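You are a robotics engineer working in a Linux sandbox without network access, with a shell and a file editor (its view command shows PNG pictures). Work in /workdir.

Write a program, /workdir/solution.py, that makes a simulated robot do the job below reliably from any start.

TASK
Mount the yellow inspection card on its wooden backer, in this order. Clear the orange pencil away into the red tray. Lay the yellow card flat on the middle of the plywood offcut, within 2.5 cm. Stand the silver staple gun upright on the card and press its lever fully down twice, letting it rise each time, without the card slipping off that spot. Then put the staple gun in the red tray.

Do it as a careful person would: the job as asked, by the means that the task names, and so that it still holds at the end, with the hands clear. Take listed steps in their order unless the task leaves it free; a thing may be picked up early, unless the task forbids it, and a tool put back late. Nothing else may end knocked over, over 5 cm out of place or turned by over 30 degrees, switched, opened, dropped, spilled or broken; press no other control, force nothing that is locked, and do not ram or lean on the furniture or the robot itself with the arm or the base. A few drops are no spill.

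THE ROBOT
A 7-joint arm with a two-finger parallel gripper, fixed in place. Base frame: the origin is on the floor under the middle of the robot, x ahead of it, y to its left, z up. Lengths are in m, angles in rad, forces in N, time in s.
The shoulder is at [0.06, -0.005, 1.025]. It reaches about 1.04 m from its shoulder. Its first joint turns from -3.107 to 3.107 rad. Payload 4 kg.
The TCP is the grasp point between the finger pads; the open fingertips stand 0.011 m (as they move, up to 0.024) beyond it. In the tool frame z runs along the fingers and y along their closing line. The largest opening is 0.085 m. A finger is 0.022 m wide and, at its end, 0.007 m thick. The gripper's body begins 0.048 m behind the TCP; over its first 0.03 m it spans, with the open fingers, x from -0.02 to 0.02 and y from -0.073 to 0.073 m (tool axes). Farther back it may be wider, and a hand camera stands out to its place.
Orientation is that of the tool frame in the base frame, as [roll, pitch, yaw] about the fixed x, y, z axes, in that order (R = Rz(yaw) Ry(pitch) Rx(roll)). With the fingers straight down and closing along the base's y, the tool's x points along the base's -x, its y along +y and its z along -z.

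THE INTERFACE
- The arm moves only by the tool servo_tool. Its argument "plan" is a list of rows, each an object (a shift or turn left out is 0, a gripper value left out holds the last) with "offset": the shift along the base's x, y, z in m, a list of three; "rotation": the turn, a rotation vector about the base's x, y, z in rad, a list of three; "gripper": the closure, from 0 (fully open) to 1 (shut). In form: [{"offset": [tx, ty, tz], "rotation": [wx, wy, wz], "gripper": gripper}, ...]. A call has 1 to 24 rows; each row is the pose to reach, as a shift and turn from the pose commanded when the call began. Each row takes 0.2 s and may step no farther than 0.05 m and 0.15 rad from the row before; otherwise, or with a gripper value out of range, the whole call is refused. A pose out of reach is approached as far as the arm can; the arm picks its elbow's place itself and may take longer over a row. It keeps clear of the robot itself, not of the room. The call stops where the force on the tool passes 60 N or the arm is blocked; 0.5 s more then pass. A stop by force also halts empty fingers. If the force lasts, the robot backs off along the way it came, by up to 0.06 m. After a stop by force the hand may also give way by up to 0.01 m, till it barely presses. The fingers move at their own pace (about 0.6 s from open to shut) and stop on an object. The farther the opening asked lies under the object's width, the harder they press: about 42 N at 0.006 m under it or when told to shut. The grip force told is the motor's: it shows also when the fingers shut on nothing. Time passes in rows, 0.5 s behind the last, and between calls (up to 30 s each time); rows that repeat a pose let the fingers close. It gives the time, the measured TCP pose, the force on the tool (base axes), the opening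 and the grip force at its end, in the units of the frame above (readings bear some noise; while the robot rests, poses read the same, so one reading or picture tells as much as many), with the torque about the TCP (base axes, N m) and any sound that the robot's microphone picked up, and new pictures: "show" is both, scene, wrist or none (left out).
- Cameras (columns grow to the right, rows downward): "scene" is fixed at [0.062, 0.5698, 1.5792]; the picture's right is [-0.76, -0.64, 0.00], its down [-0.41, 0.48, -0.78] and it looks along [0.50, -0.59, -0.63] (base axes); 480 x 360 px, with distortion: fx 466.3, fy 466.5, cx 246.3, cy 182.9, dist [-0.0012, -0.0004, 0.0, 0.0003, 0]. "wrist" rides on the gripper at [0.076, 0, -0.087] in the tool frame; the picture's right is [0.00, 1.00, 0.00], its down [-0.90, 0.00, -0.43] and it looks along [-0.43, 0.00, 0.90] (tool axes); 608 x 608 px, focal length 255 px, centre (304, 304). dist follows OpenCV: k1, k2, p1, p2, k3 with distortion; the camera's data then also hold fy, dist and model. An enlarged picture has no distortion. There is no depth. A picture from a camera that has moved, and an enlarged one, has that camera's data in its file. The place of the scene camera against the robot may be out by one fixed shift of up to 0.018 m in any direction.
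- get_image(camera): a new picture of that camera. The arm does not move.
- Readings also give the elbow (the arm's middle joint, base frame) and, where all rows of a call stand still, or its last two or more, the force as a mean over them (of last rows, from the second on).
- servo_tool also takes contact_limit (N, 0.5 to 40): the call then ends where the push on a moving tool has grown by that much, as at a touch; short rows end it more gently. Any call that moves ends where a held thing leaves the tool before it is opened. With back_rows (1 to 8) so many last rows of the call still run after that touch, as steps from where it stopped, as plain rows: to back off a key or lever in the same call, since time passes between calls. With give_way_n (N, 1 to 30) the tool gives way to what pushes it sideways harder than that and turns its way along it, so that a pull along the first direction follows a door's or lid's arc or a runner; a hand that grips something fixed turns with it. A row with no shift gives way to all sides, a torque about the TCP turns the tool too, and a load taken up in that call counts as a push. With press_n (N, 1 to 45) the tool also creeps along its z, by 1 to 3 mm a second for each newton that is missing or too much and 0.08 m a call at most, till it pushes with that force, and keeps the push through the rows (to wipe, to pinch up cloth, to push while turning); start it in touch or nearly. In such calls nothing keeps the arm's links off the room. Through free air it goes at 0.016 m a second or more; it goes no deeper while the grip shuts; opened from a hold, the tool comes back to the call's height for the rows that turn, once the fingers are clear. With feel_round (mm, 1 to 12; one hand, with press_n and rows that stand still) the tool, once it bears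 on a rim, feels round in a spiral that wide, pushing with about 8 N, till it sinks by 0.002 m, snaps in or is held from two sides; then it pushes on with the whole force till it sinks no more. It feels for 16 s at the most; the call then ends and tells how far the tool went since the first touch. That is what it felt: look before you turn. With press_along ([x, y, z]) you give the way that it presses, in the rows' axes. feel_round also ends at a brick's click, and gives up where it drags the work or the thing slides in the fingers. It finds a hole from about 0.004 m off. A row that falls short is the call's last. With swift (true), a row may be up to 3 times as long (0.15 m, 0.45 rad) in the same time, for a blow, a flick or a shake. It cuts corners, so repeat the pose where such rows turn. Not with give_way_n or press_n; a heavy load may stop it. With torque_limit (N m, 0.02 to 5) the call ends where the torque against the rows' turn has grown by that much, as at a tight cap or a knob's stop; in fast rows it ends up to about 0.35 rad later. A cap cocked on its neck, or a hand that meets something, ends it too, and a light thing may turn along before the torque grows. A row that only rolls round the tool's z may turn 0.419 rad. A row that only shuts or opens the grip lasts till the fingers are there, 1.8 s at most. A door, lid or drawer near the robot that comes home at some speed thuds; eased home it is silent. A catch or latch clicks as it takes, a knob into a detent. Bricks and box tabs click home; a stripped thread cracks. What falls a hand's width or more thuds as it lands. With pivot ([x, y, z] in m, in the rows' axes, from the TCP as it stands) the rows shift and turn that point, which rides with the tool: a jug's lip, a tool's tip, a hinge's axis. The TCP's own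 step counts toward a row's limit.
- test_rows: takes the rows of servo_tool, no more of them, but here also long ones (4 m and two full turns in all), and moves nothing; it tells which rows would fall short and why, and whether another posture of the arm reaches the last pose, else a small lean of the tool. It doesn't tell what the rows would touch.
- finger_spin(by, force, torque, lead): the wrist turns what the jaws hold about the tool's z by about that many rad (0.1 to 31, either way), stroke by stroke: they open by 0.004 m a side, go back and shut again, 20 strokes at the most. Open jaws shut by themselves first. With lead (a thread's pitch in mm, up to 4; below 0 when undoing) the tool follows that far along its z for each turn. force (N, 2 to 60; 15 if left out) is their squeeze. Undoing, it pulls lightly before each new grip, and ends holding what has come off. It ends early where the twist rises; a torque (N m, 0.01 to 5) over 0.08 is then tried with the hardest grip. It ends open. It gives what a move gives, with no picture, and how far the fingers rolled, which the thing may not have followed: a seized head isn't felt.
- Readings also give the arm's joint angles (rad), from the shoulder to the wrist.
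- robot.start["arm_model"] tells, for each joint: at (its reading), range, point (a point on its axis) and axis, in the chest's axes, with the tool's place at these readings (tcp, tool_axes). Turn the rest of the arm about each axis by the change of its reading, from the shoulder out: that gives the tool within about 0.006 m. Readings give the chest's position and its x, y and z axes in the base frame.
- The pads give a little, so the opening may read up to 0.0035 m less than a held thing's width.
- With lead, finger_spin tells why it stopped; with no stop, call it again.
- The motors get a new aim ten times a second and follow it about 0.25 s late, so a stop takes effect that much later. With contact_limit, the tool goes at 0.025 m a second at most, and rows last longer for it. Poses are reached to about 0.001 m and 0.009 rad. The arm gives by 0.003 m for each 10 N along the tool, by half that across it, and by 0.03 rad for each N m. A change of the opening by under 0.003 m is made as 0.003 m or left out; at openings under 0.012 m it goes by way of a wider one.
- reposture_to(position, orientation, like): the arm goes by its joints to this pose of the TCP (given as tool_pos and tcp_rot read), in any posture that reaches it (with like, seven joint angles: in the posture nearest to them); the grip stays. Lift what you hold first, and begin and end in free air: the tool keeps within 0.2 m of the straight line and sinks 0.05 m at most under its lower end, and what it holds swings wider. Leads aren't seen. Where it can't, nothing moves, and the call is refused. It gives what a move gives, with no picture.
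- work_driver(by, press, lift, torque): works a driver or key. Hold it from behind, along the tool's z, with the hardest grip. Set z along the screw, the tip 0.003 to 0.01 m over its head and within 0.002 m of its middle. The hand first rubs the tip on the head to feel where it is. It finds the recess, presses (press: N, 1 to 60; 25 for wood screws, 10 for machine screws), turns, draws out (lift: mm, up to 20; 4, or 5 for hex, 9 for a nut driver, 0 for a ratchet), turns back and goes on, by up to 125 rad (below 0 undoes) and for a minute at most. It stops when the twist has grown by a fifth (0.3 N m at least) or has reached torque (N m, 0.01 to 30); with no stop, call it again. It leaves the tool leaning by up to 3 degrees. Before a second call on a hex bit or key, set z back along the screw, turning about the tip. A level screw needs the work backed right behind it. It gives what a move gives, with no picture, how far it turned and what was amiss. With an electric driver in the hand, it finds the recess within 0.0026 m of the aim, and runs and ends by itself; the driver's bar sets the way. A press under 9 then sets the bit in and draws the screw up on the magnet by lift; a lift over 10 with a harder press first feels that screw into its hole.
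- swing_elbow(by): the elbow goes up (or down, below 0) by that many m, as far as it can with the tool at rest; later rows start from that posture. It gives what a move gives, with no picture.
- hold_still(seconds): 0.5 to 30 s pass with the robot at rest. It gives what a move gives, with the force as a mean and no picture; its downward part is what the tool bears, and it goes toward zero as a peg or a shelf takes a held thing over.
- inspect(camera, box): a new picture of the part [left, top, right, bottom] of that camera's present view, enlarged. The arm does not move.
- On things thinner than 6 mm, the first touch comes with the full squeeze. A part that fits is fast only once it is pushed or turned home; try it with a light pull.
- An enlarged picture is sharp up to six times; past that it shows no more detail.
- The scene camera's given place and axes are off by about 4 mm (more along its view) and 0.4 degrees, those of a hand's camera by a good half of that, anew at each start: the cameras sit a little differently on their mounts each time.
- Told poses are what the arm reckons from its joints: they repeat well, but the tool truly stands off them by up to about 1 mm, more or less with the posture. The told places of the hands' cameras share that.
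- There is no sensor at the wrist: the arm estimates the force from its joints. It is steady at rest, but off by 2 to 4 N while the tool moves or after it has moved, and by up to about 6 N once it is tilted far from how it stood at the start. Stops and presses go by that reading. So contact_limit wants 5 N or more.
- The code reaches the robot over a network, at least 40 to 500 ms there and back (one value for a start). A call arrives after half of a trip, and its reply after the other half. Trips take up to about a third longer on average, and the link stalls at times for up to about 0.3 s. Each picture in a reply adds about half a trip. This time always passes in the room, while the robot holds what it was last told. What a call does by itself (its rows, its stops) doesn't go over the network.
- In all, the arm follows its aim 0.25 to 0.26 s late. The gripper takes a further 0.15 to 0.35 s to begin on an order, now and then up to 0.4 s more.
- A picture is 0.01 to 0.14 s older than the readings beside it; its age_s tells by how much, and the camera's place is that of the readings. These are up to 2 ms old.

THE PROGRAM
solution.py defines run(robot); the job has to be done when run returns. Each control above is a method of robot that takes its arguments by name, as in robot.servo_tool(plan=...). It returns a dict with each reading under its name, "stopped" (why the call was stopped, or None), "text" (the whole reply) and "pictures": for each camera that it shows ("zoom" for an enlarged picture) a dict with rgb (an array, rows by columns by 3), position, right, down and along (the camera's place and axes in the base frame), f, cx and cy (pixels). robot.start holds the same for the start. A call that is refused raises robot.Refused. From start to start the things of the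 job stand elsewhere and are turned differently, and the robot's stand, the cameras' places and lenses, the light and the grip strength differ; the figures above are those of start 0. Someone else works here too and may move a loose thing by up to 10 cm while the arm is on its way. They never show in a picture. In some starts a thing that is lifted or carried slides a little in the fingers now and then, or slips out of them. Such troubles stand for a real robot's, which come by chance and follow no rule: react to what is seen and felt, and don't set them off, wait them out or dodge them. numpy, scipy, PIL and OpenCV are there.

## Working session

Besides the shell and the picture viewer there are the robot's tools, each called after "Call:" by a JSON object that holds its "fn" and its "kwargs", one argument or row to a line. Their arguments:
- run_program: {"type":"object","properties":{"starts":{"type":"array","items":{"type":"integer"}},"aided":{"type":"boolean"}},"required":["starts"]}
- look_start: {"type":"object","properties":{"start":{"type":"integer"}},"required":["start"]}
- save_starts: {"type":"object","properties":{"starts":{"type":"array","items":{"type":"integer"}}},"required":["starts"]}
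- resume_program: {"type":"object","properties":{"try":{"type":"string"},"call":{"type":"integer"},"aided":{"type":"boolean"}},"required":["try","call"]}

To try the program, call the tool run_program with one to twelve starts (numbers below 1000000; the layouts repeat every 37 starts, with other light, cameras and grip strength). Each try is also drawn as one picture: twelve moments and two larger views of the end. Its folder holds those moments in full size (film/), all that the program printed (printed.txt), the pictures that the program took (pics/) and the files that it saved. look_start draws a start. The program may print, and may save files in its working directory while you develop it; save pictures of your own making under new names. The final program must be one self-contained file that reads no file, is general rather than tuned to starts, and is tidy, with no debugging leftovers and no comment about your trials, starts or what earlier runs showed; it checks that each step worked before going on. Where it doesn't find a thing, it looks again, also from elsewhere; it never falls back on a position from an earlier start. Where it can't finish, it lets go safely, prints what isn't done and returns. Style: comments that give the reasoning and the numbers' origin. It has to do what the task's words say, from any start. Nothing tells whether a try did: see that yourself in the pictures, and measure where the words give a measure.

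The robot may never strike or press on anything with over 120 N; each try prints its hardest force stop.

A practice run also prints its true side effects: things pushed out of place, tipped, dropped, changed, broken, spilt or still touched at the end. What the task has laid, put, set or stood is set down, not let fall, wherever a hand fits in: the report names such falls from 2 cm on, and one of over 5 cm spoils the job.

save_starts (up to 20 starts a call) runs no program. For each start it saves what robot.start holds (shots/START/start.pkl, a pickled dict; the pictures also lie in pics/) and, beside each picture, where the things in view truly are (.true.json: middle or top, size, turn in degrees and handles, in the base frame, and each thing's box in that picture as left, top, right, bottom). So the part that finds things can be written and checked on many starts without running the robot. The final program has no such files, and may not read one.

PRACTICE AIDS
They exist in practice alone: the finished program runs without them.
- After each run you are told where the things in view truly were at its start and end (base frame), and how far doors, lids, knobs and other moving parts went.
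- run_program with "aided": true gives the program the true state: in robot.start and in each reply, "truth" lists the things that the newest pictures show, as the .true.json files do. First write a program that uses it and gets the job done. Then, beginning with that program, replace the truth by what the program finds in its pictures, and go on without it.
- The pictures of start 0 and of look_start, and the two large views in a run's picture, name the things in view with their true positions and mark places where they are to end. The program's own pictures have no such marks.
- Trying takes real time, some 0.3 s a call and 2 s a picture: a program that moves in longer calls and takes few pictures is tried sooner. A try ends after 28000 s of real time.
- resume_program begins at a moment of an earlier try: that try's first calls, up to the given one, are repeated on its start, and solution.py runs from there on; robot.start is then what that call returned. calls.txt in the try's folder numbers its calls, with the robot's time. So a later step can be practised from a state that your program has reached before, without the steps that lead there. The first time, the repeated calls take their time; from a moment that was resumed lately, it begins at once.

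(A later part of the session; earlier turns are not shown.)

```bash
cd /workdir && sed -n 1,330p src/e_job.py
```

```text
# ------------------------------------------------------------------ the job

Option = namedtuple("Option", "cost gap poses extra", defaults=[None])


# A grip on the card: its Place turned to head away from the held side, half its size
# that way, how far the fingertips reach in, and the tool's pose.
Hold = namedtuple("Hold", "facing half depth grip")


class Setback(Exception):
    """One attempt went wrong; the step looks again and starts over."""


LEAST_GAP = -0.012    # the outlines of hand and clutter err on the large side by this much


def ranked(options, what):
    """The usable options, the cheapest first."""
    usable = [option for option in options if option.gap > LEAST_GAP]
    if not usable:
        raise Setback(f"no room to {what}")
    return sorted(usable, key=lambda option: option.cost)


def carried(pose, old, new):
    """The tool pose that has a thing at new, if this pose holds it at old."""
    return Pose(new.to_base(old.to_local(pose.p)), about(UP, new.yaw - old.yaw) @ pose.R)


def in_hand(pose, points):
    return (points - pose.p) @ pose.R


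def with_load(opening, load):
    return np.vstack([hand_balls(opening), np.c_[load, np.zeros(len(load))]])


GUN_POINTS = np.vstack([
    outline(GUN, 0.03), outline(GUN, 0.03) + [0, 0, 0.07], grid([-0.08, -0.02], [-0.025, 0.025], [0]),
    grid([0.09], [-0.015, 0.015], [0.1]), grid([-0.085], [-0.015, 0.015], [0.143])])


class Job:
    TRIES = 6

    def __init__(self, robot):
        self.arm = Arm(robot)
        self.room = Room()
        self.planner = Planner(self.arm, self.room)
        self.eyes = Eyes(robot, self.room)
        self.things = self.room.things
        self.held = None      # (name, pose at which it was taken, its points in the tool's axes)
        self.presses = 0

    # -------------------------------------------------------------- moving and looking

    def go(self, poses, step=0.025):
        if not self.arm.follow(poses, step):
            raise Setback(f"the arm was stopped ({self.arm.stopped})")

    def reach(self, options, load=None, skip=()):
        """Go to the first pose of the best option that a free route leads to."""
        arm = self.arm
        blocked = []
        for option in options:
            goal = option.poses[0]
            if np.linalg.norm(goal.p - arm.pose.p) < 0.001 and arm.pose.angle_to(goal) < 0.01:
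                return option
            posture = arm.posture(goal)
            if len(blocked) < 5 and all(np.abs(posture - q).max() > 0.4 for q in blocked):
                rating, poses = self.planner.route(goal, arm.opening, load, skip)
                if rating.gap > LEAST_GAP:
                    self.go(poses)
                    return option
                blocked.append(posture)
        raise Setback("no free way")

    def travel(self, goal, load=None, skip=()):
        self.reach([Option(0, 0, [goal])], load, skip)

    def open_jaws(self):
        """Open jaws hide the least of the picture."""
        if not self.held and self.arm.opening < OPEN - 0.003:
            self.arm.grip(OPEN)

    def look(self, *names):
        """Whether these things are seen near their known places."""
        self.open_jaws()
        return self.eyes.look(*names)

    def hover_over(self, name, plan):
        """Go to the start of an option of plan(place) and see that the thing is still there."""
        for _ in range(4):
            before = self.things[name]
            self.reach(plan(before))
            if not self.look(name):
                self.locate(name)
            elif flat_distance(before, self.things[name]) < 0.012 \
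                    and abs(wrapped(before.yaw - self.things[name].yaw)) < 0.15:
                return self.reach(plan(self.things[name]))
        raise Setback(f"the {name} does not stay put")

    def viewpoints(self, target):
        """Free poses from which the camera sees target clear of the fingers."""
        balls, gauge = hand_balls(OPEN), self.room.gauge()
        outward = self.arm.bearing(target)
        options = []
        for side in np.arange(12) * np.pi / 6:
            for slant in (0.0, 0.3, 0.6):
                for distance in (0.30, 0.25, 0.36):
                    R = about(heading(outward - np.pi / 2), slant) @ downward(outward + side)
                    pose = Pose(target - distance * R[:, 2] - R @ CAMERA, R)
                    cost, gap = self.planner.rate([pose], balls, gauge)
                    cost += 2 * self.planner.effort(pose) + 0.7 * slant + abs(distance - 0.3)
                    options.append(Option(cost, gap, [pose]))
        return ranked(options, "look")

    def locate(self, *names):
        """Look at things from close above the first; search for any that is not there."""
        for attempt in range(3):
            self.reach(self.viewpoints(self.things[names[0]].point))
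            before = self.things[names[0]]
            if self.look(*names):
                if flat_distance(before, self.things[names[0]]) < 0.05:
                    return self.things[names[0]]
            else:
                self.survey()
        raise Setback(f"the {' or '.join(names)} cannot be seen")

    def survey(self):
        """Look over the bench, steeply and outwards, from three places near the robot."""
        arm = self.arm
        self.eyes.forget()
        stances = [(0.37, 0.19, -0.35), (0.44, 0.22, -0.8)]    # reach, height over the shoulder, lean
        for azimuth in sorted((-0.6, 0.0, 0.6), key=lambda a: a * -np.sign(arm.pose.p[1])):
            for reach, height, lean in stances:
                pose = Pose(arm.shoulder + reach * heading(azimuth) + height * UP, downward(azimuth, lean))
                if self.room.edge is None:
                    arm.reposture(pose)
                else:
                    self.travel(pose)
                self.open_jaws()
                self.eyes.snap()
            stances.reverse()
        self.eyes.search()

    def put_back(self):
        """Return what is held to where it was taken, or else set it down right here."""
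        arm = self.arm
        name, grip, load = self.held
        try:
            self.travel(grip.raised(0.025), load, (name, "tray's inside"))
            self.set_down(grip)
        except Setback:
            arm.servo([[0, 0, 0]])
            lowest = (arm.pose.p + load @ arm.pose.R.T)[:, 2].min()
            if arm.opening > 0.0015:
                arm.feel(arm.pose.raised(self.room.top - lowest - 0.01), 0.004)

    def back_off(self):
        """After a setback: set down what is held, let go, and draw the fingers clear."""
        arm = self.arm
        arm.servo([[0, 0, 0]])
        if self.held and arm.opening > 0.0015:
            self.put_back()
        self.held = None
        arm.grip(min(OPEN, arm.opening + 0.03))
        if arm.pose.p[2] < self.room.top + 0.19:
            back = arm.pose.moved(-0.05 * arm.pose.R[:, 2])
            arm.follow([back, back.raised(0.04)], 0.015)

    def repeat(self, done, attempt, what):
        """Attempt a step till it is seen to be done."""
        for count in range(self.TRIES + 1):
            try:
                if done():
                    return
                if count < self.TRIES:
                    attempt()
            except Setback as setback:
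                print(f"{what}: {setback}; looking again")
                self.back_off()
        raise GiveUp(what)

    def plan_set_down(self, level, load, rise):
        """Poses above and at a spot. A load that must tilt to get there touches sooner."""
        down = self.arm.reaching(level)
        sooner = (load @ level.R[2]).min() - (load @ down.R[2]).min()
        return [self.arm.reaching(down.raised(sooner + rise)), down.raised(sooner)], sooner

    def set_down(self, pose, load_gap=0.012):
        """Lower what is held till it is felt to rest, at pose or near it."""
        self.go([pose.raised(load_gap)], 0.012)
        if not self.arm.feel(pose.raised(-0.012)):
            raise Setback("nothing was felt underneath")

    # -------------------------------------------------------------- the pencil

    def in_tray(self, name, size):
        """Whether the thing lies on the tray's floor, both ends inside its walls."""
        place, tray = self.things[name], self.things["tray"]
        ends = tray.to_local(place.to_base([[-size[0] / 2, 0, 0], [size[0] / 2, 0, 0]]))
        return bool((np.abs(ends[:, :2]) < np.array(TRAY[:2]) / 2).all())

    def pencil_cleared(self):
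        self.locate("pencil")
        return self.in_tray("pencil", PENCIL)

    def plan_pencil_grip(self, pencil):
        """Across the pencil, near its middle. The hand leans if the tray is far away."""
        gauge = self.room.gauge(("pencil", "plywood", "card", "bench"))
        options = []
        for lean, turn in grid([0, 0.3, 0.55], [0, np.pi]):
            for way in (1, -1) if lean else (1,):
                R = about(heading(pencil.yaw + np.pi / 2), way * lean) @ downward(pencil.yaw + turn)
                grip = Pose(pencil.to_base([-0.008, 0, 0]) - lowest_tip(R, 0.045), R)
                poses = [self.arm.reaching(grip.raised(0.11)), grip]
                cost, gap = self.planner.rate(poses, hand_balls(0.045), gauge)
                with suppress(Setback):
                    cost += self.plan_pencil_drop(grip, pencil)[0].cost
                    options.append(Option(cost + self.planner.effort(poses[0]) + lean, gap, poses))
        return ranked(options, "move the pencil")

    def plan_pencil_drop(self, grip, pencil):
        """Along one long wall of the tray, which leaves the middle to the gun."""
        tray = self.things["tray"]
        gauge = self.room.gauge(("pencil", "bench", "tray's inside"))
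        load = in_hand(grip, pencil.to_base(outline(PENCIL)))
        options = []
        for along, across, turn in grid([0, -0.015, 0.015], [-0.038, 0.038, -0.03, 0.03], [0, np.pi]):
            spot = tray.shifted(along, across, TRAY_FLOOR[2], turn)
            poses, sooner = self.plan_set_down(carried(grip, pencil, spot), load, TRAY[2] + 0.025)
            cost, gap = self.planner.rate(poses, with_load(0.022, load), gauge)
            nearer = flat_distance(tray, self.arm.shoulder) - flat_distance(spot, self.arm.shoulder)
            cost += self.planner.effort(poses[1]) + 10 * (0.04 - abs(across)) + 50 * sooner + 12 * nearer
            options.append(Option(cost, gap, poses))
        return ranked(options, "put the pencil in the tray")

    def move_pencil(self):
        arm = self.arm
        self.locate("tray")
        hover, grip = self.hover_over("pencil", self.plan_pencil_grip).poses
        pencil = self.things["pencil"]
        # The fingertips find what the pencil lies on, then leave room for the
        # 2.5 mm that they stretch while shutting.
        arm.follow([hover], opening=0.045)
        self.go([grip.raised(0.02)])
        if not arm.feel(grip.raised(-0.012)) or arm.pose.p[2] > grip.p[2] + 0.006:
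            raise Setback("the fingers did not come down beside the pencil")
        self.eyes.felt("pencil", (arm.pose.p + lowest_tip(grip.R, 0.045))[2])
        pencil = self.things["pencil"]
        arm.servo([0.0035 * UP])
        arm.grip(0.0)
        grip = arm.pose
        self.go([grip.raised(0.025)], 0.01)
        self.check_grip(0.008, 0.02)
        load = in_hand(grip, pencil.to_base(outline(PENCIL)))
        self.held = "pencil", grip, load
        for _ in range(3):
            tray = self.things["tray"]
            self.reach(self.plan_pencil_drop(grip, pencil), load, ("pencil",))
            self.check_grip(0.008, 0.02)
            self.look("tray")
            if flat_distance(tray, self.things["tray"]) < 0.01:
                break
        hover, down = self.reach(self.plan_pencil_drop(grip, pencil), load, ("pencil",)).poses
        self.set_down(down)
        arm.servo([0.001 * UP])
        arm.grip(0.022)
        self.held = None
        self.things["pencil"] = self.placed(grip, pencil)
        self.go([hover])

    def check_grip(self, least, most):
        if not least < self.arm.opening < most:
            raise Setback(f"the jaws are {self.arm.opening * 1000:.0f} mm apart: nothing is held")

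    def placed(self, grip, old):
        """Where a thing is now that was at old when it was taken with the pose grip."""
        now = self.arm.pose
        turn = Rotation.from_matrix(now.R @ grip.R.T).as_rotvec()[2]
        return Place(*(now.p + about(UP, turn) @ (old.point - grip.p)), old.yaw + turn)

    # -------------------------------------------------------------- the card

    EDGE_MARGIN = 0.017   # the card's middle stays this far behind the edge, so it can't tip

    def card_offset(self):
        return flat_distance(self.things["card"], self.things["plywood"])

    def card_on_plywood(self):
        card, plywood = self.things["card"], self.things["plywood"]
        along, across, _ = np.abs(plywood.to_local(card.point))
        return along < PLYWOOD[0] / 2 and across < PLYWOOD[1] / 2

    def card_laid(self):
        self.locate("card")
        if self.card_offset() < 0.2:
            self.locate("plywood", "card")
        return self.card_offset() < 0.008

    def plan_card_grip(self, card):
        """Level fingers round the middle of a side that stands out over the bench's edge.

        The arm only reaches there with the hand at a slant to the edge.
        """
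        room = self.room
        gauge = room.gauge(("card", "bench"))
        options = []
        for quarter in range(4):
            facing, half = card.shifted(turn=quarter * np.pi / 2), CARD[quarter % 2] / 2
            middle = facing.to_base([-half, 0, CARD[2] / 2])
            for slant in np.radians([0, 15, 30, 38, 45, 52, 58, -15, -30, -38, -45, -52, -58]):
                direction = room.edge.yaw + np.pi + slant
                skew = abs(wrapped(direction - facing.yaw))
                if skew > np.radians(60):
                    continue
                # The 22 mm wide tips stop 5 mm short of the bench, and the card stays
                # out of the knuckles, which are 48 mm back and 25 mm to either side.
                free = (-room.inside_edge(middle) - 0.005 - 0.011 * abs(np.sin(slant))) / np.cos(slant)
                depth = min(free, 0.025, 0.048 - 0.025 * np.tan(skew))
                if depth < 0.01:
                    continue
                ahead = heading(direction)
                for roll in (-1, 1):
                    # 2 mm high: better to lift the card than to bend it over the edge.
                    grip = Pose(middle + (depth - fingertip(0)) * ahead + 0.002 * UP,
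                                sideways(direction, roll))
                    before = grip.moved(-0.035 * ahead + 0.035 * heading(room.edge.yaw))
```

```bash
cd /workdir && sed -n 331,700p src/e_job.py; cat dev/fake.py dev/show.py
```

```text
                    poses = [before.raised(0.05), before, grip.moved(-0.035 * ahead), grip]
                    cost, gap = self.planner.rate(poses, hand_balls(0.03, fingers=False), gauge)
                    cost += 40 * max(0.022 - depth, 0) + 0.3 * skew
                    options.append(Option(cost, gap - 0.014, poses, Hold(facing, half, depth, grip)))
        return ranked(options, "take the card")

    def plan_card_spot(self, card):
        """Where on the edge the card can be slid to and best be taken from."""
        room = self.room
        gauge = room.gauge(("card", "bench"))
        out = (room.inside_edge(card.point) - self.EDGE_MARGIN) * heading(room.edge.yaw)
        options = []
        for shift in (0, -0.02, 0.02, -0.05, 0.05, -0.09, 0.09, -0.14, 0.14):
            slide = out + shift * heading(room.edge.yaw + np.pi / 2)
            spot = Place(*(card.point + slide), card.yaw)
            swept = card.to_base(outline(CARD)) + np.linspace(0.2, 1, 6)[:, None, None] * slide
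            try:
                cost = self.plan_card_grip(spot)[0].cost + self.plan_drag(card, spot)[0].cost
            except Setback:
                continue
            gap = gauge(swept + 0.004 * UP).min()
            options.append(Option(cost + 4 * abs(shift) + 60 * max(0.012 - gap, 0), gap, [], spot))
        return ranked(options, "slide the card to the edge")[0].extra

    def plan_drag(self, card, goal):
        """Shut fingertips on the card, on a part that stays supported, and the way to go."""
        room = self.room
        gauge = room.gauge(("card", "plywood", "bench"))
        slide = (goal.point - card.point) * [1, 1, 0]
        on_plywood = card.z > room.top + PLYWOOD[2] / 2
        options = []
        for along, across in grid([0, -0.03, 0.03], [0, -0.015, 0.015, -0.03, 0.03]):
            point = card.to_base([along, across, CARD[2]])
            if on_plywood:
                local = np.abs(self.things["plywood"].to_local([point, point + slide]))[:, :2]
                support = (np.array(PLYWOOD[:2]) / 2 - local).min()
            else:
                support = room.inside_edge(np.array([point, point + slide])).min()
            if support < 0.012:
                continue
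            # Far out, the hand only reaches down if its wrist leans back towards the robot.
            outward = self.arm.bearing(point)
            for side, lean in grid(np.arange(4) * np.pi / 2, [0, 0.3, 0.55]):
                R = about(heading(outward - np.pi / 2), lean) @ downward(outward + side)
                press = Pose(point - lowest_tip(R, 0), R)
                poses = [press.raised(0.09), press, press.moved(slide), press.moved(slide + 0.09 * UP)]
                cost, gap = self.planner.rate(poses, hand_balls(0), gauge)
                cost += (self.planner.effort(press) + 3 * np.hypot(along, across) + lean
                         + 20 * max(0.025 - support, 0))
                options.append(Option(cost, gap, poses))
        return ranked(options, "slide the card")

    def drag_card(self, goal_for):
        """Press on the card and slide it to goal_for(card); then look where it got."""
        arm = self.arm
        hover, press, end, above = self.hover_over(
            "card", lambda card: self.plan_drag(card, goal_for(card))).poses
        arm.follow([hover], opening=0.0)
        self.go([press.raised(0.015)])
        if not arm.feel(press.raised(-0.012)) or arm.pose.p[2] > press.p[2] + 0.007:
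            raise Setback("the fingers did not come down on the card")
        self.eyes.felt("card", (arm.pose.p + lowest_tip(arm.pose.R, 0))[2] - CARD[2])
        # The rubber tips grip better than wood does, so 6 N on the card is enough.
        press_down = dict(press_n=6, press_along=[0, 0, -1])
        arm.servo(np.zeros((3, 3)), **press_down)
        slide = (end.p - arm.pose.p) * [1, 1, 0]
        count = int(np.clip(np.linalg.norm(slide) / 0.005, 1, 21))
        arm.servo([slide * min(i / count, 1) for i in range(1, count + 3)], **press_down)
        card = self.things["card"]
        self.things["card"] = Place(*(card.point + (arm.pose.p - press.p) * [1, 1, 0]), card.yaw)
        arm.servo([0.004 * i * UP for i in range(1, 6)])
        self.go([above])

    def plan_card_lay(self, hold):
        """Rest the card's far side on the plywood, lower its near side, slip out from under it.

        The knuckles keep the hand from coming down level, so the card is hinged on its
        far side. Once the jaws are open its near side rides on the lower pad, which at
        48 degrees is steep enough to slide out from under it rather than drag it along.
        """
        plywood = self.things["plywood"]
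        gauge = self.room.gauge(("card", "plywood"))
        jaws, low = 0.03, -np.sign(hold.grip.R[2, 1])
        balls = hand_balls(jaws, fingers=False)
        contact = np.array([0, low * jaws / 2, fingertip(jaws) - hold.depth])
        tip = grid([-0.011, 0.011], [low * (jaws / 2 + 0.007)], [fingertip(jaws)])
        options = []
        for turn, tilt in np.radians(grid(np.arange(0, 360, 7.5), [22, 28, 35, 43, 52])):
            # The middle of the hinge stays 20 mm inside the plywood, or the card would roll.
            across = hold.half * np.sin(turn)
            shift = np.sign(across) * np.clip(abs(across) - 0.02, 0, abs(across) / 2)
            flat = plywood.shifted(0, -shift, PLYWOOD[2], turn)
            level = carried(hold.grip.raised(-0.002), hold.facing, flat)
            hinge, axis = flat.to_base([hold.half, 0, 0]), heading(flat.yaw + np.pi / 2)
            R = about(axis, tilt)
            touch = Pose(hinge + 0.001 * UP + R @ (level.p - hinge), R @ level.R)
            joint_travel = np.abs(self.arm.posture(touch) - self.arm.posture(hold.grip))
            if joint_travel[4] > 1.6:    # the wrist would have to flip over on the way
                continue
            steep = about(axis, max(np.radians(48), tilt + 0.15)) @ level.R
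            height = 0.002 + ((contact - tip) @ steep.T)[:, 2].max()
            side = flat.to_base([hold.half - np.sqrt(4 * hold.half ** 2 - height ** 2), 0, height])
            lowered = Pose(side - steep @ contact, steep)
            out = lowered.moved(-0.035 * heading(flat.yaw))
            poses = [touch.raised(0.025), touch, lowered, out, out.raised(0.05)]
            cost, gap = self.planner.rate(poses, balls, gauge)
            skew = abs(wrapped(turn + (hold.half < CARD[0] / 2) * np.pi / 2, np.pi))
            options.append(Option(cost + 1.5 * skew + 2 * tilt + 0.3 * joint_travel.max(), gap, poses, flat))
        return ranked(options, "lay the card")

    def plan_card_carry(self, card):
        """The grips at the edge, rated also by how well they let the card be laid."""
        options = []
        for option in self.plan_card_grip(card)[:8]:
            with suppress(Setback):
                options.append(option._replace(cost=option.cost + self.plan_card_lay(option.extra)[0].cost))
        return ranked(options, "carry the card")

    def move_card(self):
        arm, room = self.arm, self.room
        if self.card_on_plywood():
            self.drag_card(lambda card: self.things["plywood"])
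            return
        self.locate("plywood")
        self.locate("card")
        spot = self.plan_card_spot(self.things["card"])
        for _ in range(4):
            self.eyes.measure_edge()
            card = self.things["card"]
            if abs(room.inside_edge(card.point) - self.EDGE_MARGIN) < 0.004 \
                    and flat_distance(card, spot) < 0.015:
                break
            self.drag_card(self.plan_card_spot)
            self.locate("card")
            spot = self.plan_card_spot(self.things["card"])
        card = self.things["card"]
        _, _, poses, hold = self.reach(self.plan_card_carry(card))
        arm.grip(0.03)
        self.go(poses[1:3])
        if arm.feel(hold.grip, 0.004):
            raise Setback("the fingers met something at the edge")
        self.go([hold.grip])
        arm.grip(0.0)
        self.check_grip(0.0015, 0.006)
        load = in_hand(hold.grip.raised(-0.002), card.to_base(outline(CARD)))
        self.held = "card", hold.grip, load
        self.go([hold.grip.raised(0.03)], 0.01)
        _, _, poses, flat = self.reach(self.plan_card_lay(hold), load, ("card",))
        self.go([poses[1]], 0.006)
        arm.grip(0.03)
        self.held = None
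        self.go([poses[2]], 0.004)
        self.go([poses[3]], 0.005)
        self.go([poses[4]])
        self.things["card"] = flat.shifted(turn=card.yaw - hold.facing.yaw)

    # -------------------------------------------------------------- the staple gun

    GUN_SETBACK = 0.018   # the gun stands this far back, which brings its nose onto the card

    @staticmethod
    def gun_grip(gun, lean, side):
        R = about(heading(gun.yaw + np.pi / 2), lean) @ downward(gun.yaw + side)
        return Pose(gun.to_base([0.01, 0, 0.075]) - 0.013 * R[:, 2], R)

    def gun_entries(self, gun, lean, side):
        """Ways in to a grip on the gun's top bar, astride the lever, over its middle.

        The lever slopes down to the nose, so the hand may lean and come from that side.
        """
        grip, nose = self.gun_grip(gun, lean, side), heading(gun.yaw)
        return [[grip.raised(0.095), grip],
                [grip.moved(0.045 * nose + 0.085 * UP), grip],
                [grip.moved(0.10 * nose + 0.07 * UP), grip.moved(0.03 * nose + 0.005 * UP), grip]]

    def rate_entry(self, gun, lean, side, skip):
        gauge = self.room.gauge(("gun", "bench", "card", "plywood") + skip)
        options = []
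        for i, poses in enumerate(self.gun_entries(gun, lean, side)):
            poses = [self.arm.reaching(pose) for pose in poses]
            cost, gap = self.planner.rate(poses, hand_balls(0.07), gauge)
            tilt = poses[-1].angle_to(self.gun_grip(gun, lean, side))
            options.append(Option(cost + 0.1 * i + 10 * tilt, gap if tilt < 0.21 else -1, poses))
        return min(options, key=lambda option: option.cost)

    def spots_on_card(self):
        """Along the plywood, either way round, so that the whole sole is backed."""
        card, plywood = self.things["card"], self.things["plywood"]
        for turn in (0, np.pi):
            middle = Place(card.x, card.y, plywood.z + PLYWOOD[2] + CARD[2], plywood.yaw + turn)
            yield 0.0, middle.shifted(-self.GUN_SETBACK)

    def spots_in_tray(self):
        """Upright along the tray, beside the pencil."""
        tray = self.things["tray"]
        pencil = self.things["pencil"].to_base(outline(PENCIL, 0.02))
        for along, across, turn in grid([0, -0.012, 0.012], np.linspace(-0.04, 0.04, 9), [0, np.pi]):
            spot = tray.shifted(along, across, TRAY_FLOOR[2], turn)
            gap = np.abs(spot.to_local(pencil)[:, 1]).min() - 0.025
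            yield 100 * max(0.018 - gap, 0) + 12 * abs(along) + 4 * abs(across), spot

    def plan_gun_drop(self, lean, side, spots, rise):
        gauge = self.room.gauge(("gun", "bench", "card", "plywood", "pencil", "tray's inside"))
        options = []
        for cost, spot in sorted(spots(), key=lambda item: item[0])[:24]:
            leave = self.rate_entry(spot, lean, side, ("tray's inside",))
            level = self.gun_grip(spot, lean, side)
            load = in_hand(level, spot.to_base(GUN_POINTS))
            poses, _ = self.plan_set_down(level, load, rise)
            lower = self.planner.rate(poses, with_load(0.035, load), gauge)
            options.append(Option(cost + leave.cost + lower.cost, min(leave.gap, lower.gap),
                                  poses + leave.poses[-2::-1], spot))
        return options

    def plan_gun_grip(self, gun, spots, rise):
        """The grip that suits both where the gun stands and where it has to go."""
        options = []
        for lean, side in grid([0.0, 0.1, 0.25, 0.4, 0.55], [0, np.pi]):
            take = self.rate_entry(gun, lean, side, ("tray's inside",))
            for drop in self.plan_gun_drop(lean, side, spots, rise):
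                turn = np.abs(self.arm.posture(take.poses[-1]) - self.arm.posture(drop.poses[1]))[6]
                cost = take.cost + drop.cost + 0.25 * turn + self.planner.effort(take.poses[0])
                options.append(Option(cost + 0.5 * abs(lean - 0.2), min(take.gap, drop.gap),
                                      take.poses, (lean, side)))
        return ranked(options, "move the staple gun")

    def move_gun(self, target, spots, rise):
        """Take the gun to one of spots(), which depend on the place of the thing target."""
        arm = self.arm
        option = self.hover_over("gun", lambda gun: self.plan_gun_grip(gun, spots, rise))
        gun = self.things["gun"]
        arm.follow(option.poses[:1], opening=0.07)
        for pose in option.poses[1:]:
            if arm.feel(pose, 0.005):
                raise Setback("the fingers met something on the way to the gun")
        arm.grip(0.0)
        self.check_grip(0.02, 0.05)
        grip = arm.pose
        load = in_hand(grip, gun.to_base(GUN_POINTS))
        self.held = "gun", grip, load
        self.go([grip.raised(0.02)], 0.006)

        def carry():
            drops = [drop._replace(cost=drop.cost + 5 * self.planner.effort(drop.poses[0]))
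                     for drop in self.plan_gun_drop(*option.extra, spots, rise)]
            return self.reach(ranked(drops, "set the gun down"), load, ("gun",))
        for _ in range(3):
            before = self.things[target]
            carry()
            self.check_grip(0.02, 0.05)
            self.look(target)
            if flat_distance(before, self.things[target]) < 0.01:
                break
        drop = carry()
        self.set_down(drop.poses[1])
        arm.grip(0.07)
        self.held = None
        self.things["gun"] = drop.extra
        self.go(drop.poses[2:], 0.015)

    def gun_on_card(self):
        self.locate("gun")
        gun, card, plywood = (self.things[name] for name in ("gun", "card", "plywood"))
        along, across, _ = gun.to_local(card.point)
        return (abs(along - self.GUN_SETBACK) < 0.012 and abs(across) < 0.015
                and abs(wrapped(gun.yaw - plywood.yaw, np.pi)) < 0.2)

    def plan_press(self, gun):
        """Shut fingertips on the lever, 35 mm behind the gun's middle.

        Farther back the push would fall behind the card and lift the nose.
        """
        gauge = self.room.gauge(("gun",))
        top = np.interp(-0.035 - 0.011, *np.transpose([LEVER_REAR, LEVER_FRONT]))
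        options = []
        for side in (0, np.pi):
            touch = Pose(gun.to_base([-0.035, 0, top + fingertip(0)]), downward(gun.yaw + side))
            poses = [touch.raised(0.04), touch, touch.raised(-0.035)]
            cost, gap = self.planner.rate(poses, hand_balls(0), gauge)
            options.append(Option(cost + self.planner.effort(touch) + 0.1 * side, gap, poses))
        return ranked(options, "press the lever")

    def press_lever(self):
        """Push the lever to its stop and let it up again."""
        arm = self.arm
        hover, touch, _ = self.hover_over("gun", self.plan_press).poses
        gun = self.things["gun"]
        arm.follow([hover], opening=0.0)
        self.go([touch.raised(0.012)])
        if not arm.feel(touch.raised(-0.012)):
            raise Setback("the lever is not up where it was seen")
        first = arm.pose.p[2]
        # The fingers follow the lever's arc, 4 mm backwards over its 33 mm stroke.
        # The arm gives way under the load, so it takes more than 33 mm of rows.
        stroke = -UP - 0.07 * heading(gun.yaw)
        arm.servo([0.005 * i * stroke for i in range(1, 7)])
        for _ in range(12):
            height, push = arm.pose.p[2], arm.force[2]
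            arm.servo([0.002 * stroke, 0.004 * stroke])
            at_stop = height - arm.pose.p[2] < 0.0007 and arm.force[2] > push + 2
            if at_stop or arm.stopped or arm.force[2] > 48:
                break
        depth = first - arm.pose.p[2]
        arm.servo([0.008 * i * -stroke for i in range(1, 11)])
        self.go([hover])
        if not at_stop or depth < 0.028:
            raise Setback("the lever did not reach its stop")
        self.presses += 1

    def staple(self):
        if self.gun_on_card():
            self.press_lever()
        else:
            self.move_gun("card", self.spots_on_card, 0.02)

    def gun_put_away(self):
        self.locate("gun")
        return self.in_tray("gun", GUN)

    def put_gun_away(self):
        self.locate("tray", "pencil")
        self.move_gun("tray", self.spots_in_tray, TRAY[2] + 0.015)

    def run(self):
        self.survey()
        self.repeat(self.pencil_cleared, self.move_pencil, "putting the pencil in the tray")
        self.repeat(self.card_laid, self.move_card, "laying the card on the plywood")
        self.repeat(lambda: self.presses >= 2, self.staple, "stapling the card")
        self.repeat(self.gun_put_away, self.put_gun_away, "putting the staple gun in the tray")


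def run(robot):
    job = Job(robot)
    try:
        job.run()
    except GiveUp as reason:
        print(f"Not done: {reason}, nor what follows it.")
    else:
        print("Done.")
"""Kinematic stand-in for the robot: checks that the plans exist in every layout."""
import sys,json,pickle,time,numpy as np
src=''.join(open(f).read() for f in ['src/a_head.py','src/b_arm.py','src/c_room.py','dev/truth_eyes.py','src/e_job.py'])
exec(src)
def layout(s):
    d=pickle.load(open(f'shots/{s}/start.pkl','rb')); T={}
    for c in ['wrist','scene']:
        for t in json.load(open(f'shots/{s}/pics/000_{c}.true.json'))['things']: T[t['name']]=t
    d['truth']=list(T.values()); return d
class R: Refused=KeyError
def make(s):
    r=R(); r.start=layout(s); job=Job(r); job.eyes.search(); return job
def put(arm,pose): arm.pose=pose; arm.joints=arm.posture(pose)
class FakeArm(Arm):
    def raise_elbow(s): pass
    def reposture(s,pose): put(s,pose); return True
    def servo(s,shifts,rotations=None,opening=None,**o):
        s.stopped=None; sh=np.array(shifts[-1],float); R=s.pose.R if rotations is None else Rotation.from_rotvec(rotations[-1]).as_matrix()@s.pose.R
        put(s,Pose(s.pose.p+sh,R))
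        if opening is not None:
            s.opening=opening
            if opening==0: s.opening={'move_pencil':0.0139,'move_card':0.0029,'move_gun':0.0345}.get(sys._getframe(2).f_code.co_name,0)
        return True
    def feel(s,goal,step=0):
        if sys._getframe(1).f_code.co_name in('move_gun','move_card'): put(s,goal); return False
        put(s,goal.raised(0.012)); return True
class FakeEyes(Eyes):
    def snap(s,tag=''): pass
    def look(s,*n): return True
    def felt(s,*a): pass
class Job2(Job):
    def press_lever(s):
        s.hover_over('gun',s.plan_press); s.presses+=1
def whole(s,change=None):
    global Arm,Eyes,JOB
    Arm,Eyes=FakeArm,FakeEyes
    r=R(); r.start=layout(s); job=JOB=Job2(r); job.TRIES=3; low=[]
    if change: change(job)
    re=job.reach
    def reach(o,*a,**k):
        rt=job.planner.route; got=[]
        def route(*a): x=rt(*a); got.append(x[0].gap); return x
        job.planner.route=route
        try: x=re(o,*a,**k)
        finally: job.planner.route=rt
        f=sys._getframe(1); nm=f.f_code.co_name+'<'+f.f_back.f_code.co_name
        if got and min(got)<0.008: low.append(f'{nm} route {np.round(got,3)}')
        if x.gap<0.006 and x.gap!=0 and 'card' not in nm[:9]: low.append(f'{nm} gap {x.gap:.3f}')
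        return x
    job.reach=reach; t=time.time()
    try: job.run(); res='ok'
    except GiveUp as e: res='GIVEUP '+str(e)
    print(s,res,f'{time.time()-t:.0f}s',sorted(set(low)),flush=True)
import sys,pickle,cv2,numpy as np
out=sys.argv[1]; cols=int(sys.argv[2]); ims=[]
for f in sys.argv[3:]:
    if f.endswith('.pkl'): im=pickle.load(open(f,'rb'))['pic']['rgb'][:,:,::-1].copy()
    else: im=cv2.imread(f)
    s=608/max(im.shape[:2]); im=cv2.resize(im,None,fx=s,fy=s,interpolation=cv2.INTER_AREA)
    c=np.zeros((608,608,3),np.uint8); c[:im.shape[0],:im.shape[1]]=im[:608,:608]
    cv2.putText(c,f.split('/')[-1],(5,20),0,0.6,(0,255,0),2); ims.append(c)
while len(ims)%cols: ims.append(ims[0]*0)
cv2.imwrite(out,np.vstack([np.hstack(ims[i:i+cols]) for i in range(0,len(ims),cols)]))
```

```bash
cd /workdir && ls runs runs/010_start5 | head -100 && python3 dev/show.py view/a.png 3 runs/010_start5/v00[1-6].pkl && python3 dev/show.py view/b.png 3 runs/010_start21/v00[1-6].pkl
```

```text
runs:
003_start0
004_start13
005_start13
006_start13
007_start13
008_start13
009_start1
009_start36
009_start9
010_start21
010_start28
010_start5

runs/010_start5:
calls.txt
film
film.png
log.txt
pics
printed.txt
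solution.py
v001.pkl
v002.pkl
v003.pkl
v004.pkl
v005.pkl
v006.pkl
v007.pkl
v008.pkl
v009.pkl
v010.pkl
v011.pkl
v012.pkl
v013.pkl
v014.pkl
v015.pkl
v016.pkl
v017.pkl
v018.pkl
v019.pkl
v020.pkl
v021.pkl
v022.pkl
v023.pkl
v024.pkl
v025.pkl
v026.pkl
v027.pkl
v028.pkl
v029.pkl
v030.pkl
v031.pkl
v032.pkl
v033.pkl
```

View /workdir/view/a.png

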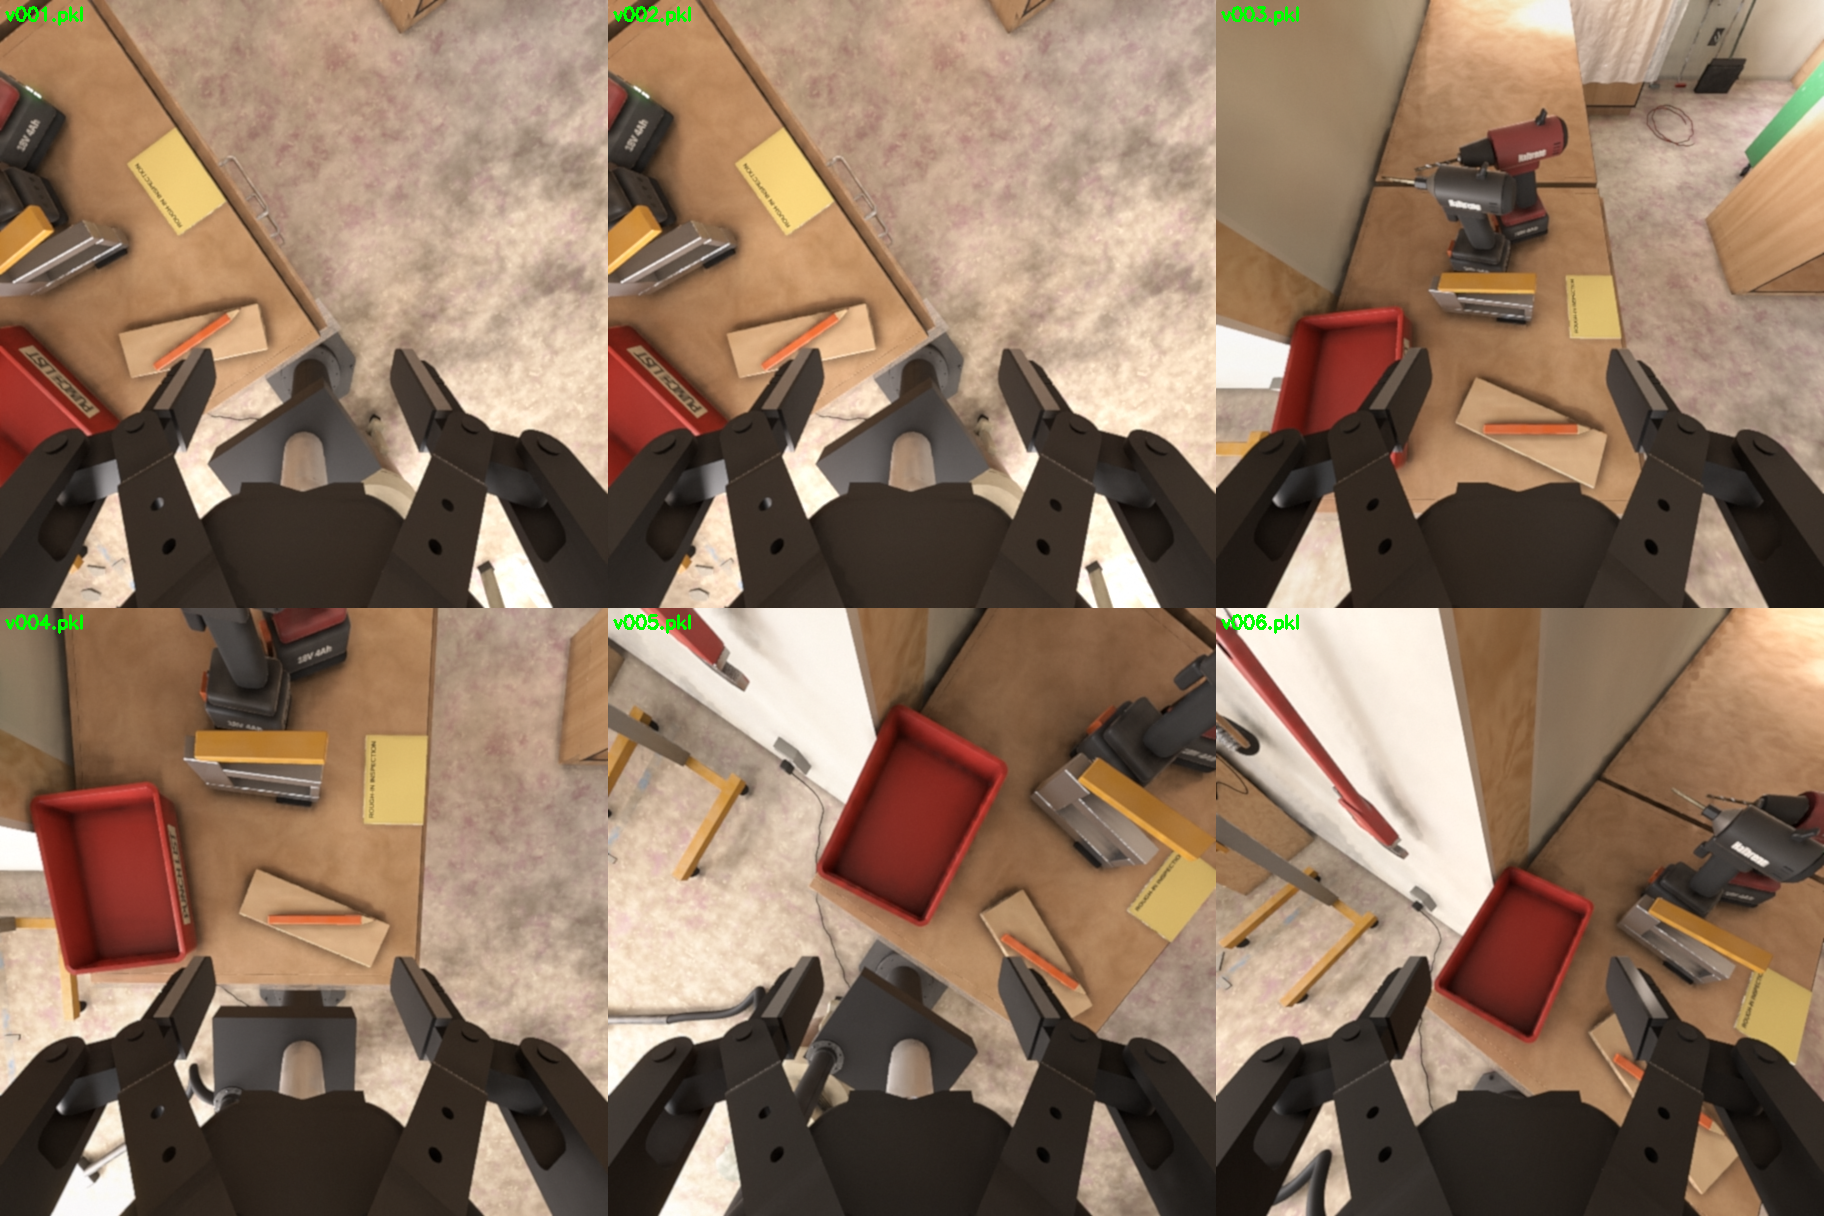

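```bash
cd /workdir && grep snap runs/010_start5/log.txt | cut -c1-90 && python3 dev/show.py view/a.png 4 runs/010_start5/v00[7-9].pkl runs/010_start5/v01[0-8].pkl && python3 dev/show.py view/b.png 4 runs/010_start5/v02[1-9].pkl runs/010_start5/v03[0-2].pkl
```

```text
snap 1 survey  w 0.0853 {'card': ([0.651, -0.15, 0.881], 0.0, 0)}
snap 2 survey  w 0.0853 {'card': ([0.651, -0.15, 0.881], 0.0, 0)}
snap 3 survey  w 0.0853 {'card': ([0.651, -0.15, 0.881], 0.0, 0)}
snap 4 survey  w 0.0853 {'card': ([0.651, -0.15, 0.881], 0.0, 0)}
snap 5 survey  w 0.0853 {'card': ([0.651, -0.15, 0.881], 0.0, 0)}
snap 6 survey  w 0.0853 {'card': ([0.651, -0.15, 0.881], 0.0, 0)}
snap 7 locate/look/look ('pencil',) w 0.0853 {'pencil': ([0.42, -0.031, 0.902], -90.0, 0)}
snap 8 locate/look/look ('tray',) w 0.0853 {'tray': ([0.479, 0.289, 0.91], 7.0, 0)}
snap 9 hover_over/look/look ('pencil',) w 0.0853 {'pencil': ([0.42, -0.031, 0.902], -90.0,
snap 10 move_pencil/look/look ('tray',) w 0.014 {'tray': ([0.479, 0.289, 0.91], 7.0, 0)}
snap 11 locate/look/look ('pencil',) w 0.0853 {'pencil': ([0.491, 0.32, 0.888], 7.0, 0)}
snap 12 locate/look/look ('card',) w 0.0853 {'card': ([0.651, -0.15, 0.881], 0.0, 0)}
snap 13 locate/look/look ('plywood',) w 0.0853 {'plywood': ([0.42, -0.019, 0.889], -112.0,
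snap 14 locate/look/look ('card',) w 0.0853 {'card': ([0.651, -0.15, 0.881], 0.0, 0)}
snap 15 hover_over/look/look ('card',) w 0.0853 {'card': ([0.651, -0.15, 0.881], 0.0, 0)}
snap 16 locate/look/look ('card',) w 0.0853 {'card': ([0.652, -0.182, 0.881], 0.0, 0)}
snap 17 locate/look/look ('card',) w 0.0853 {'card': ([0.433, -0.022, 0.899], 54.0, 0)}
snap 18 locate/look/look ('plywood', 'card') w 0.0853 {'plywood': ([0.42, -0.019, 0.889], 
snap 19 hover_over/look/look ('card',) w 0.0853 {'card': ([0.433, -0.022, 0.899], 54.0, 0)
snap 20 locate/look/look ('card',) w 0.0853 {'card': ([0.42, -0.019, 0.899], 53.0, 0)}
snap 21 locate/look/look ('plywood', 'card') w 0.0853 {'plywood': ([0.42, -0.019, 0.889], 
snap 22 locate/look/look ('gun',) w 0.0853 {'gun': ([0.64, 0.065, 0.93], 83.0, 0)}
snap 23 hover_over/look/look ('gun',) w 0.0853 {'gun': ([0.64, 0.065, 0.93], 83.0, 0)}
snap 24 move_gun/look/look ('card',) w 0.0356 {'card': ([0.42, -0.019, 0.899], 53.0, 0)}
snap 25 locate/look/look ('gun',) w 0.0853 {'gun': ([0.414, -0.037, 0.951], 68.0, 0)}
snap 26 hover_over/look/look ('gun',) w 0.0853 {'gun': ([0.414, -0.037, 0.951], 68.0, 0)}
snap 27 locate/look/look ('gun',) w 0.0853 {'gun': ([0.415, -0.037, 0.951], 68.0, 0)}
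snap 28 hover_over/look/look ('gun',) w 0.0853 {'gun': ([0.415, -0.037, 0.951], 68.0, 0)}
snap 29 locate/look/look ('gun',) w 0.0853 {'gun': ([0.416, -0.037, 0.951], 69.0, 0)}
snap 30 locate/look/look ('tray', 'pencil') w 0.0853 {'tray': ([0.479, 0.289, 0.91], 7.0, 
snap 31 hover_over/look/look ('gun',) w 0.0853 {'gun': ([0.416, -0.037, 0.951], 69.0, 0)}
snap 32 move_gun/look/look ('tray',) w 0.034 {'tray': ([0.479, 0.289, 0.91], 7.0, 0)}
snap 33 locate/look/look ('gun',) w 0.0848 {'gun': ([0.481, 0.27, 0.934], -173.0, 0)}
```

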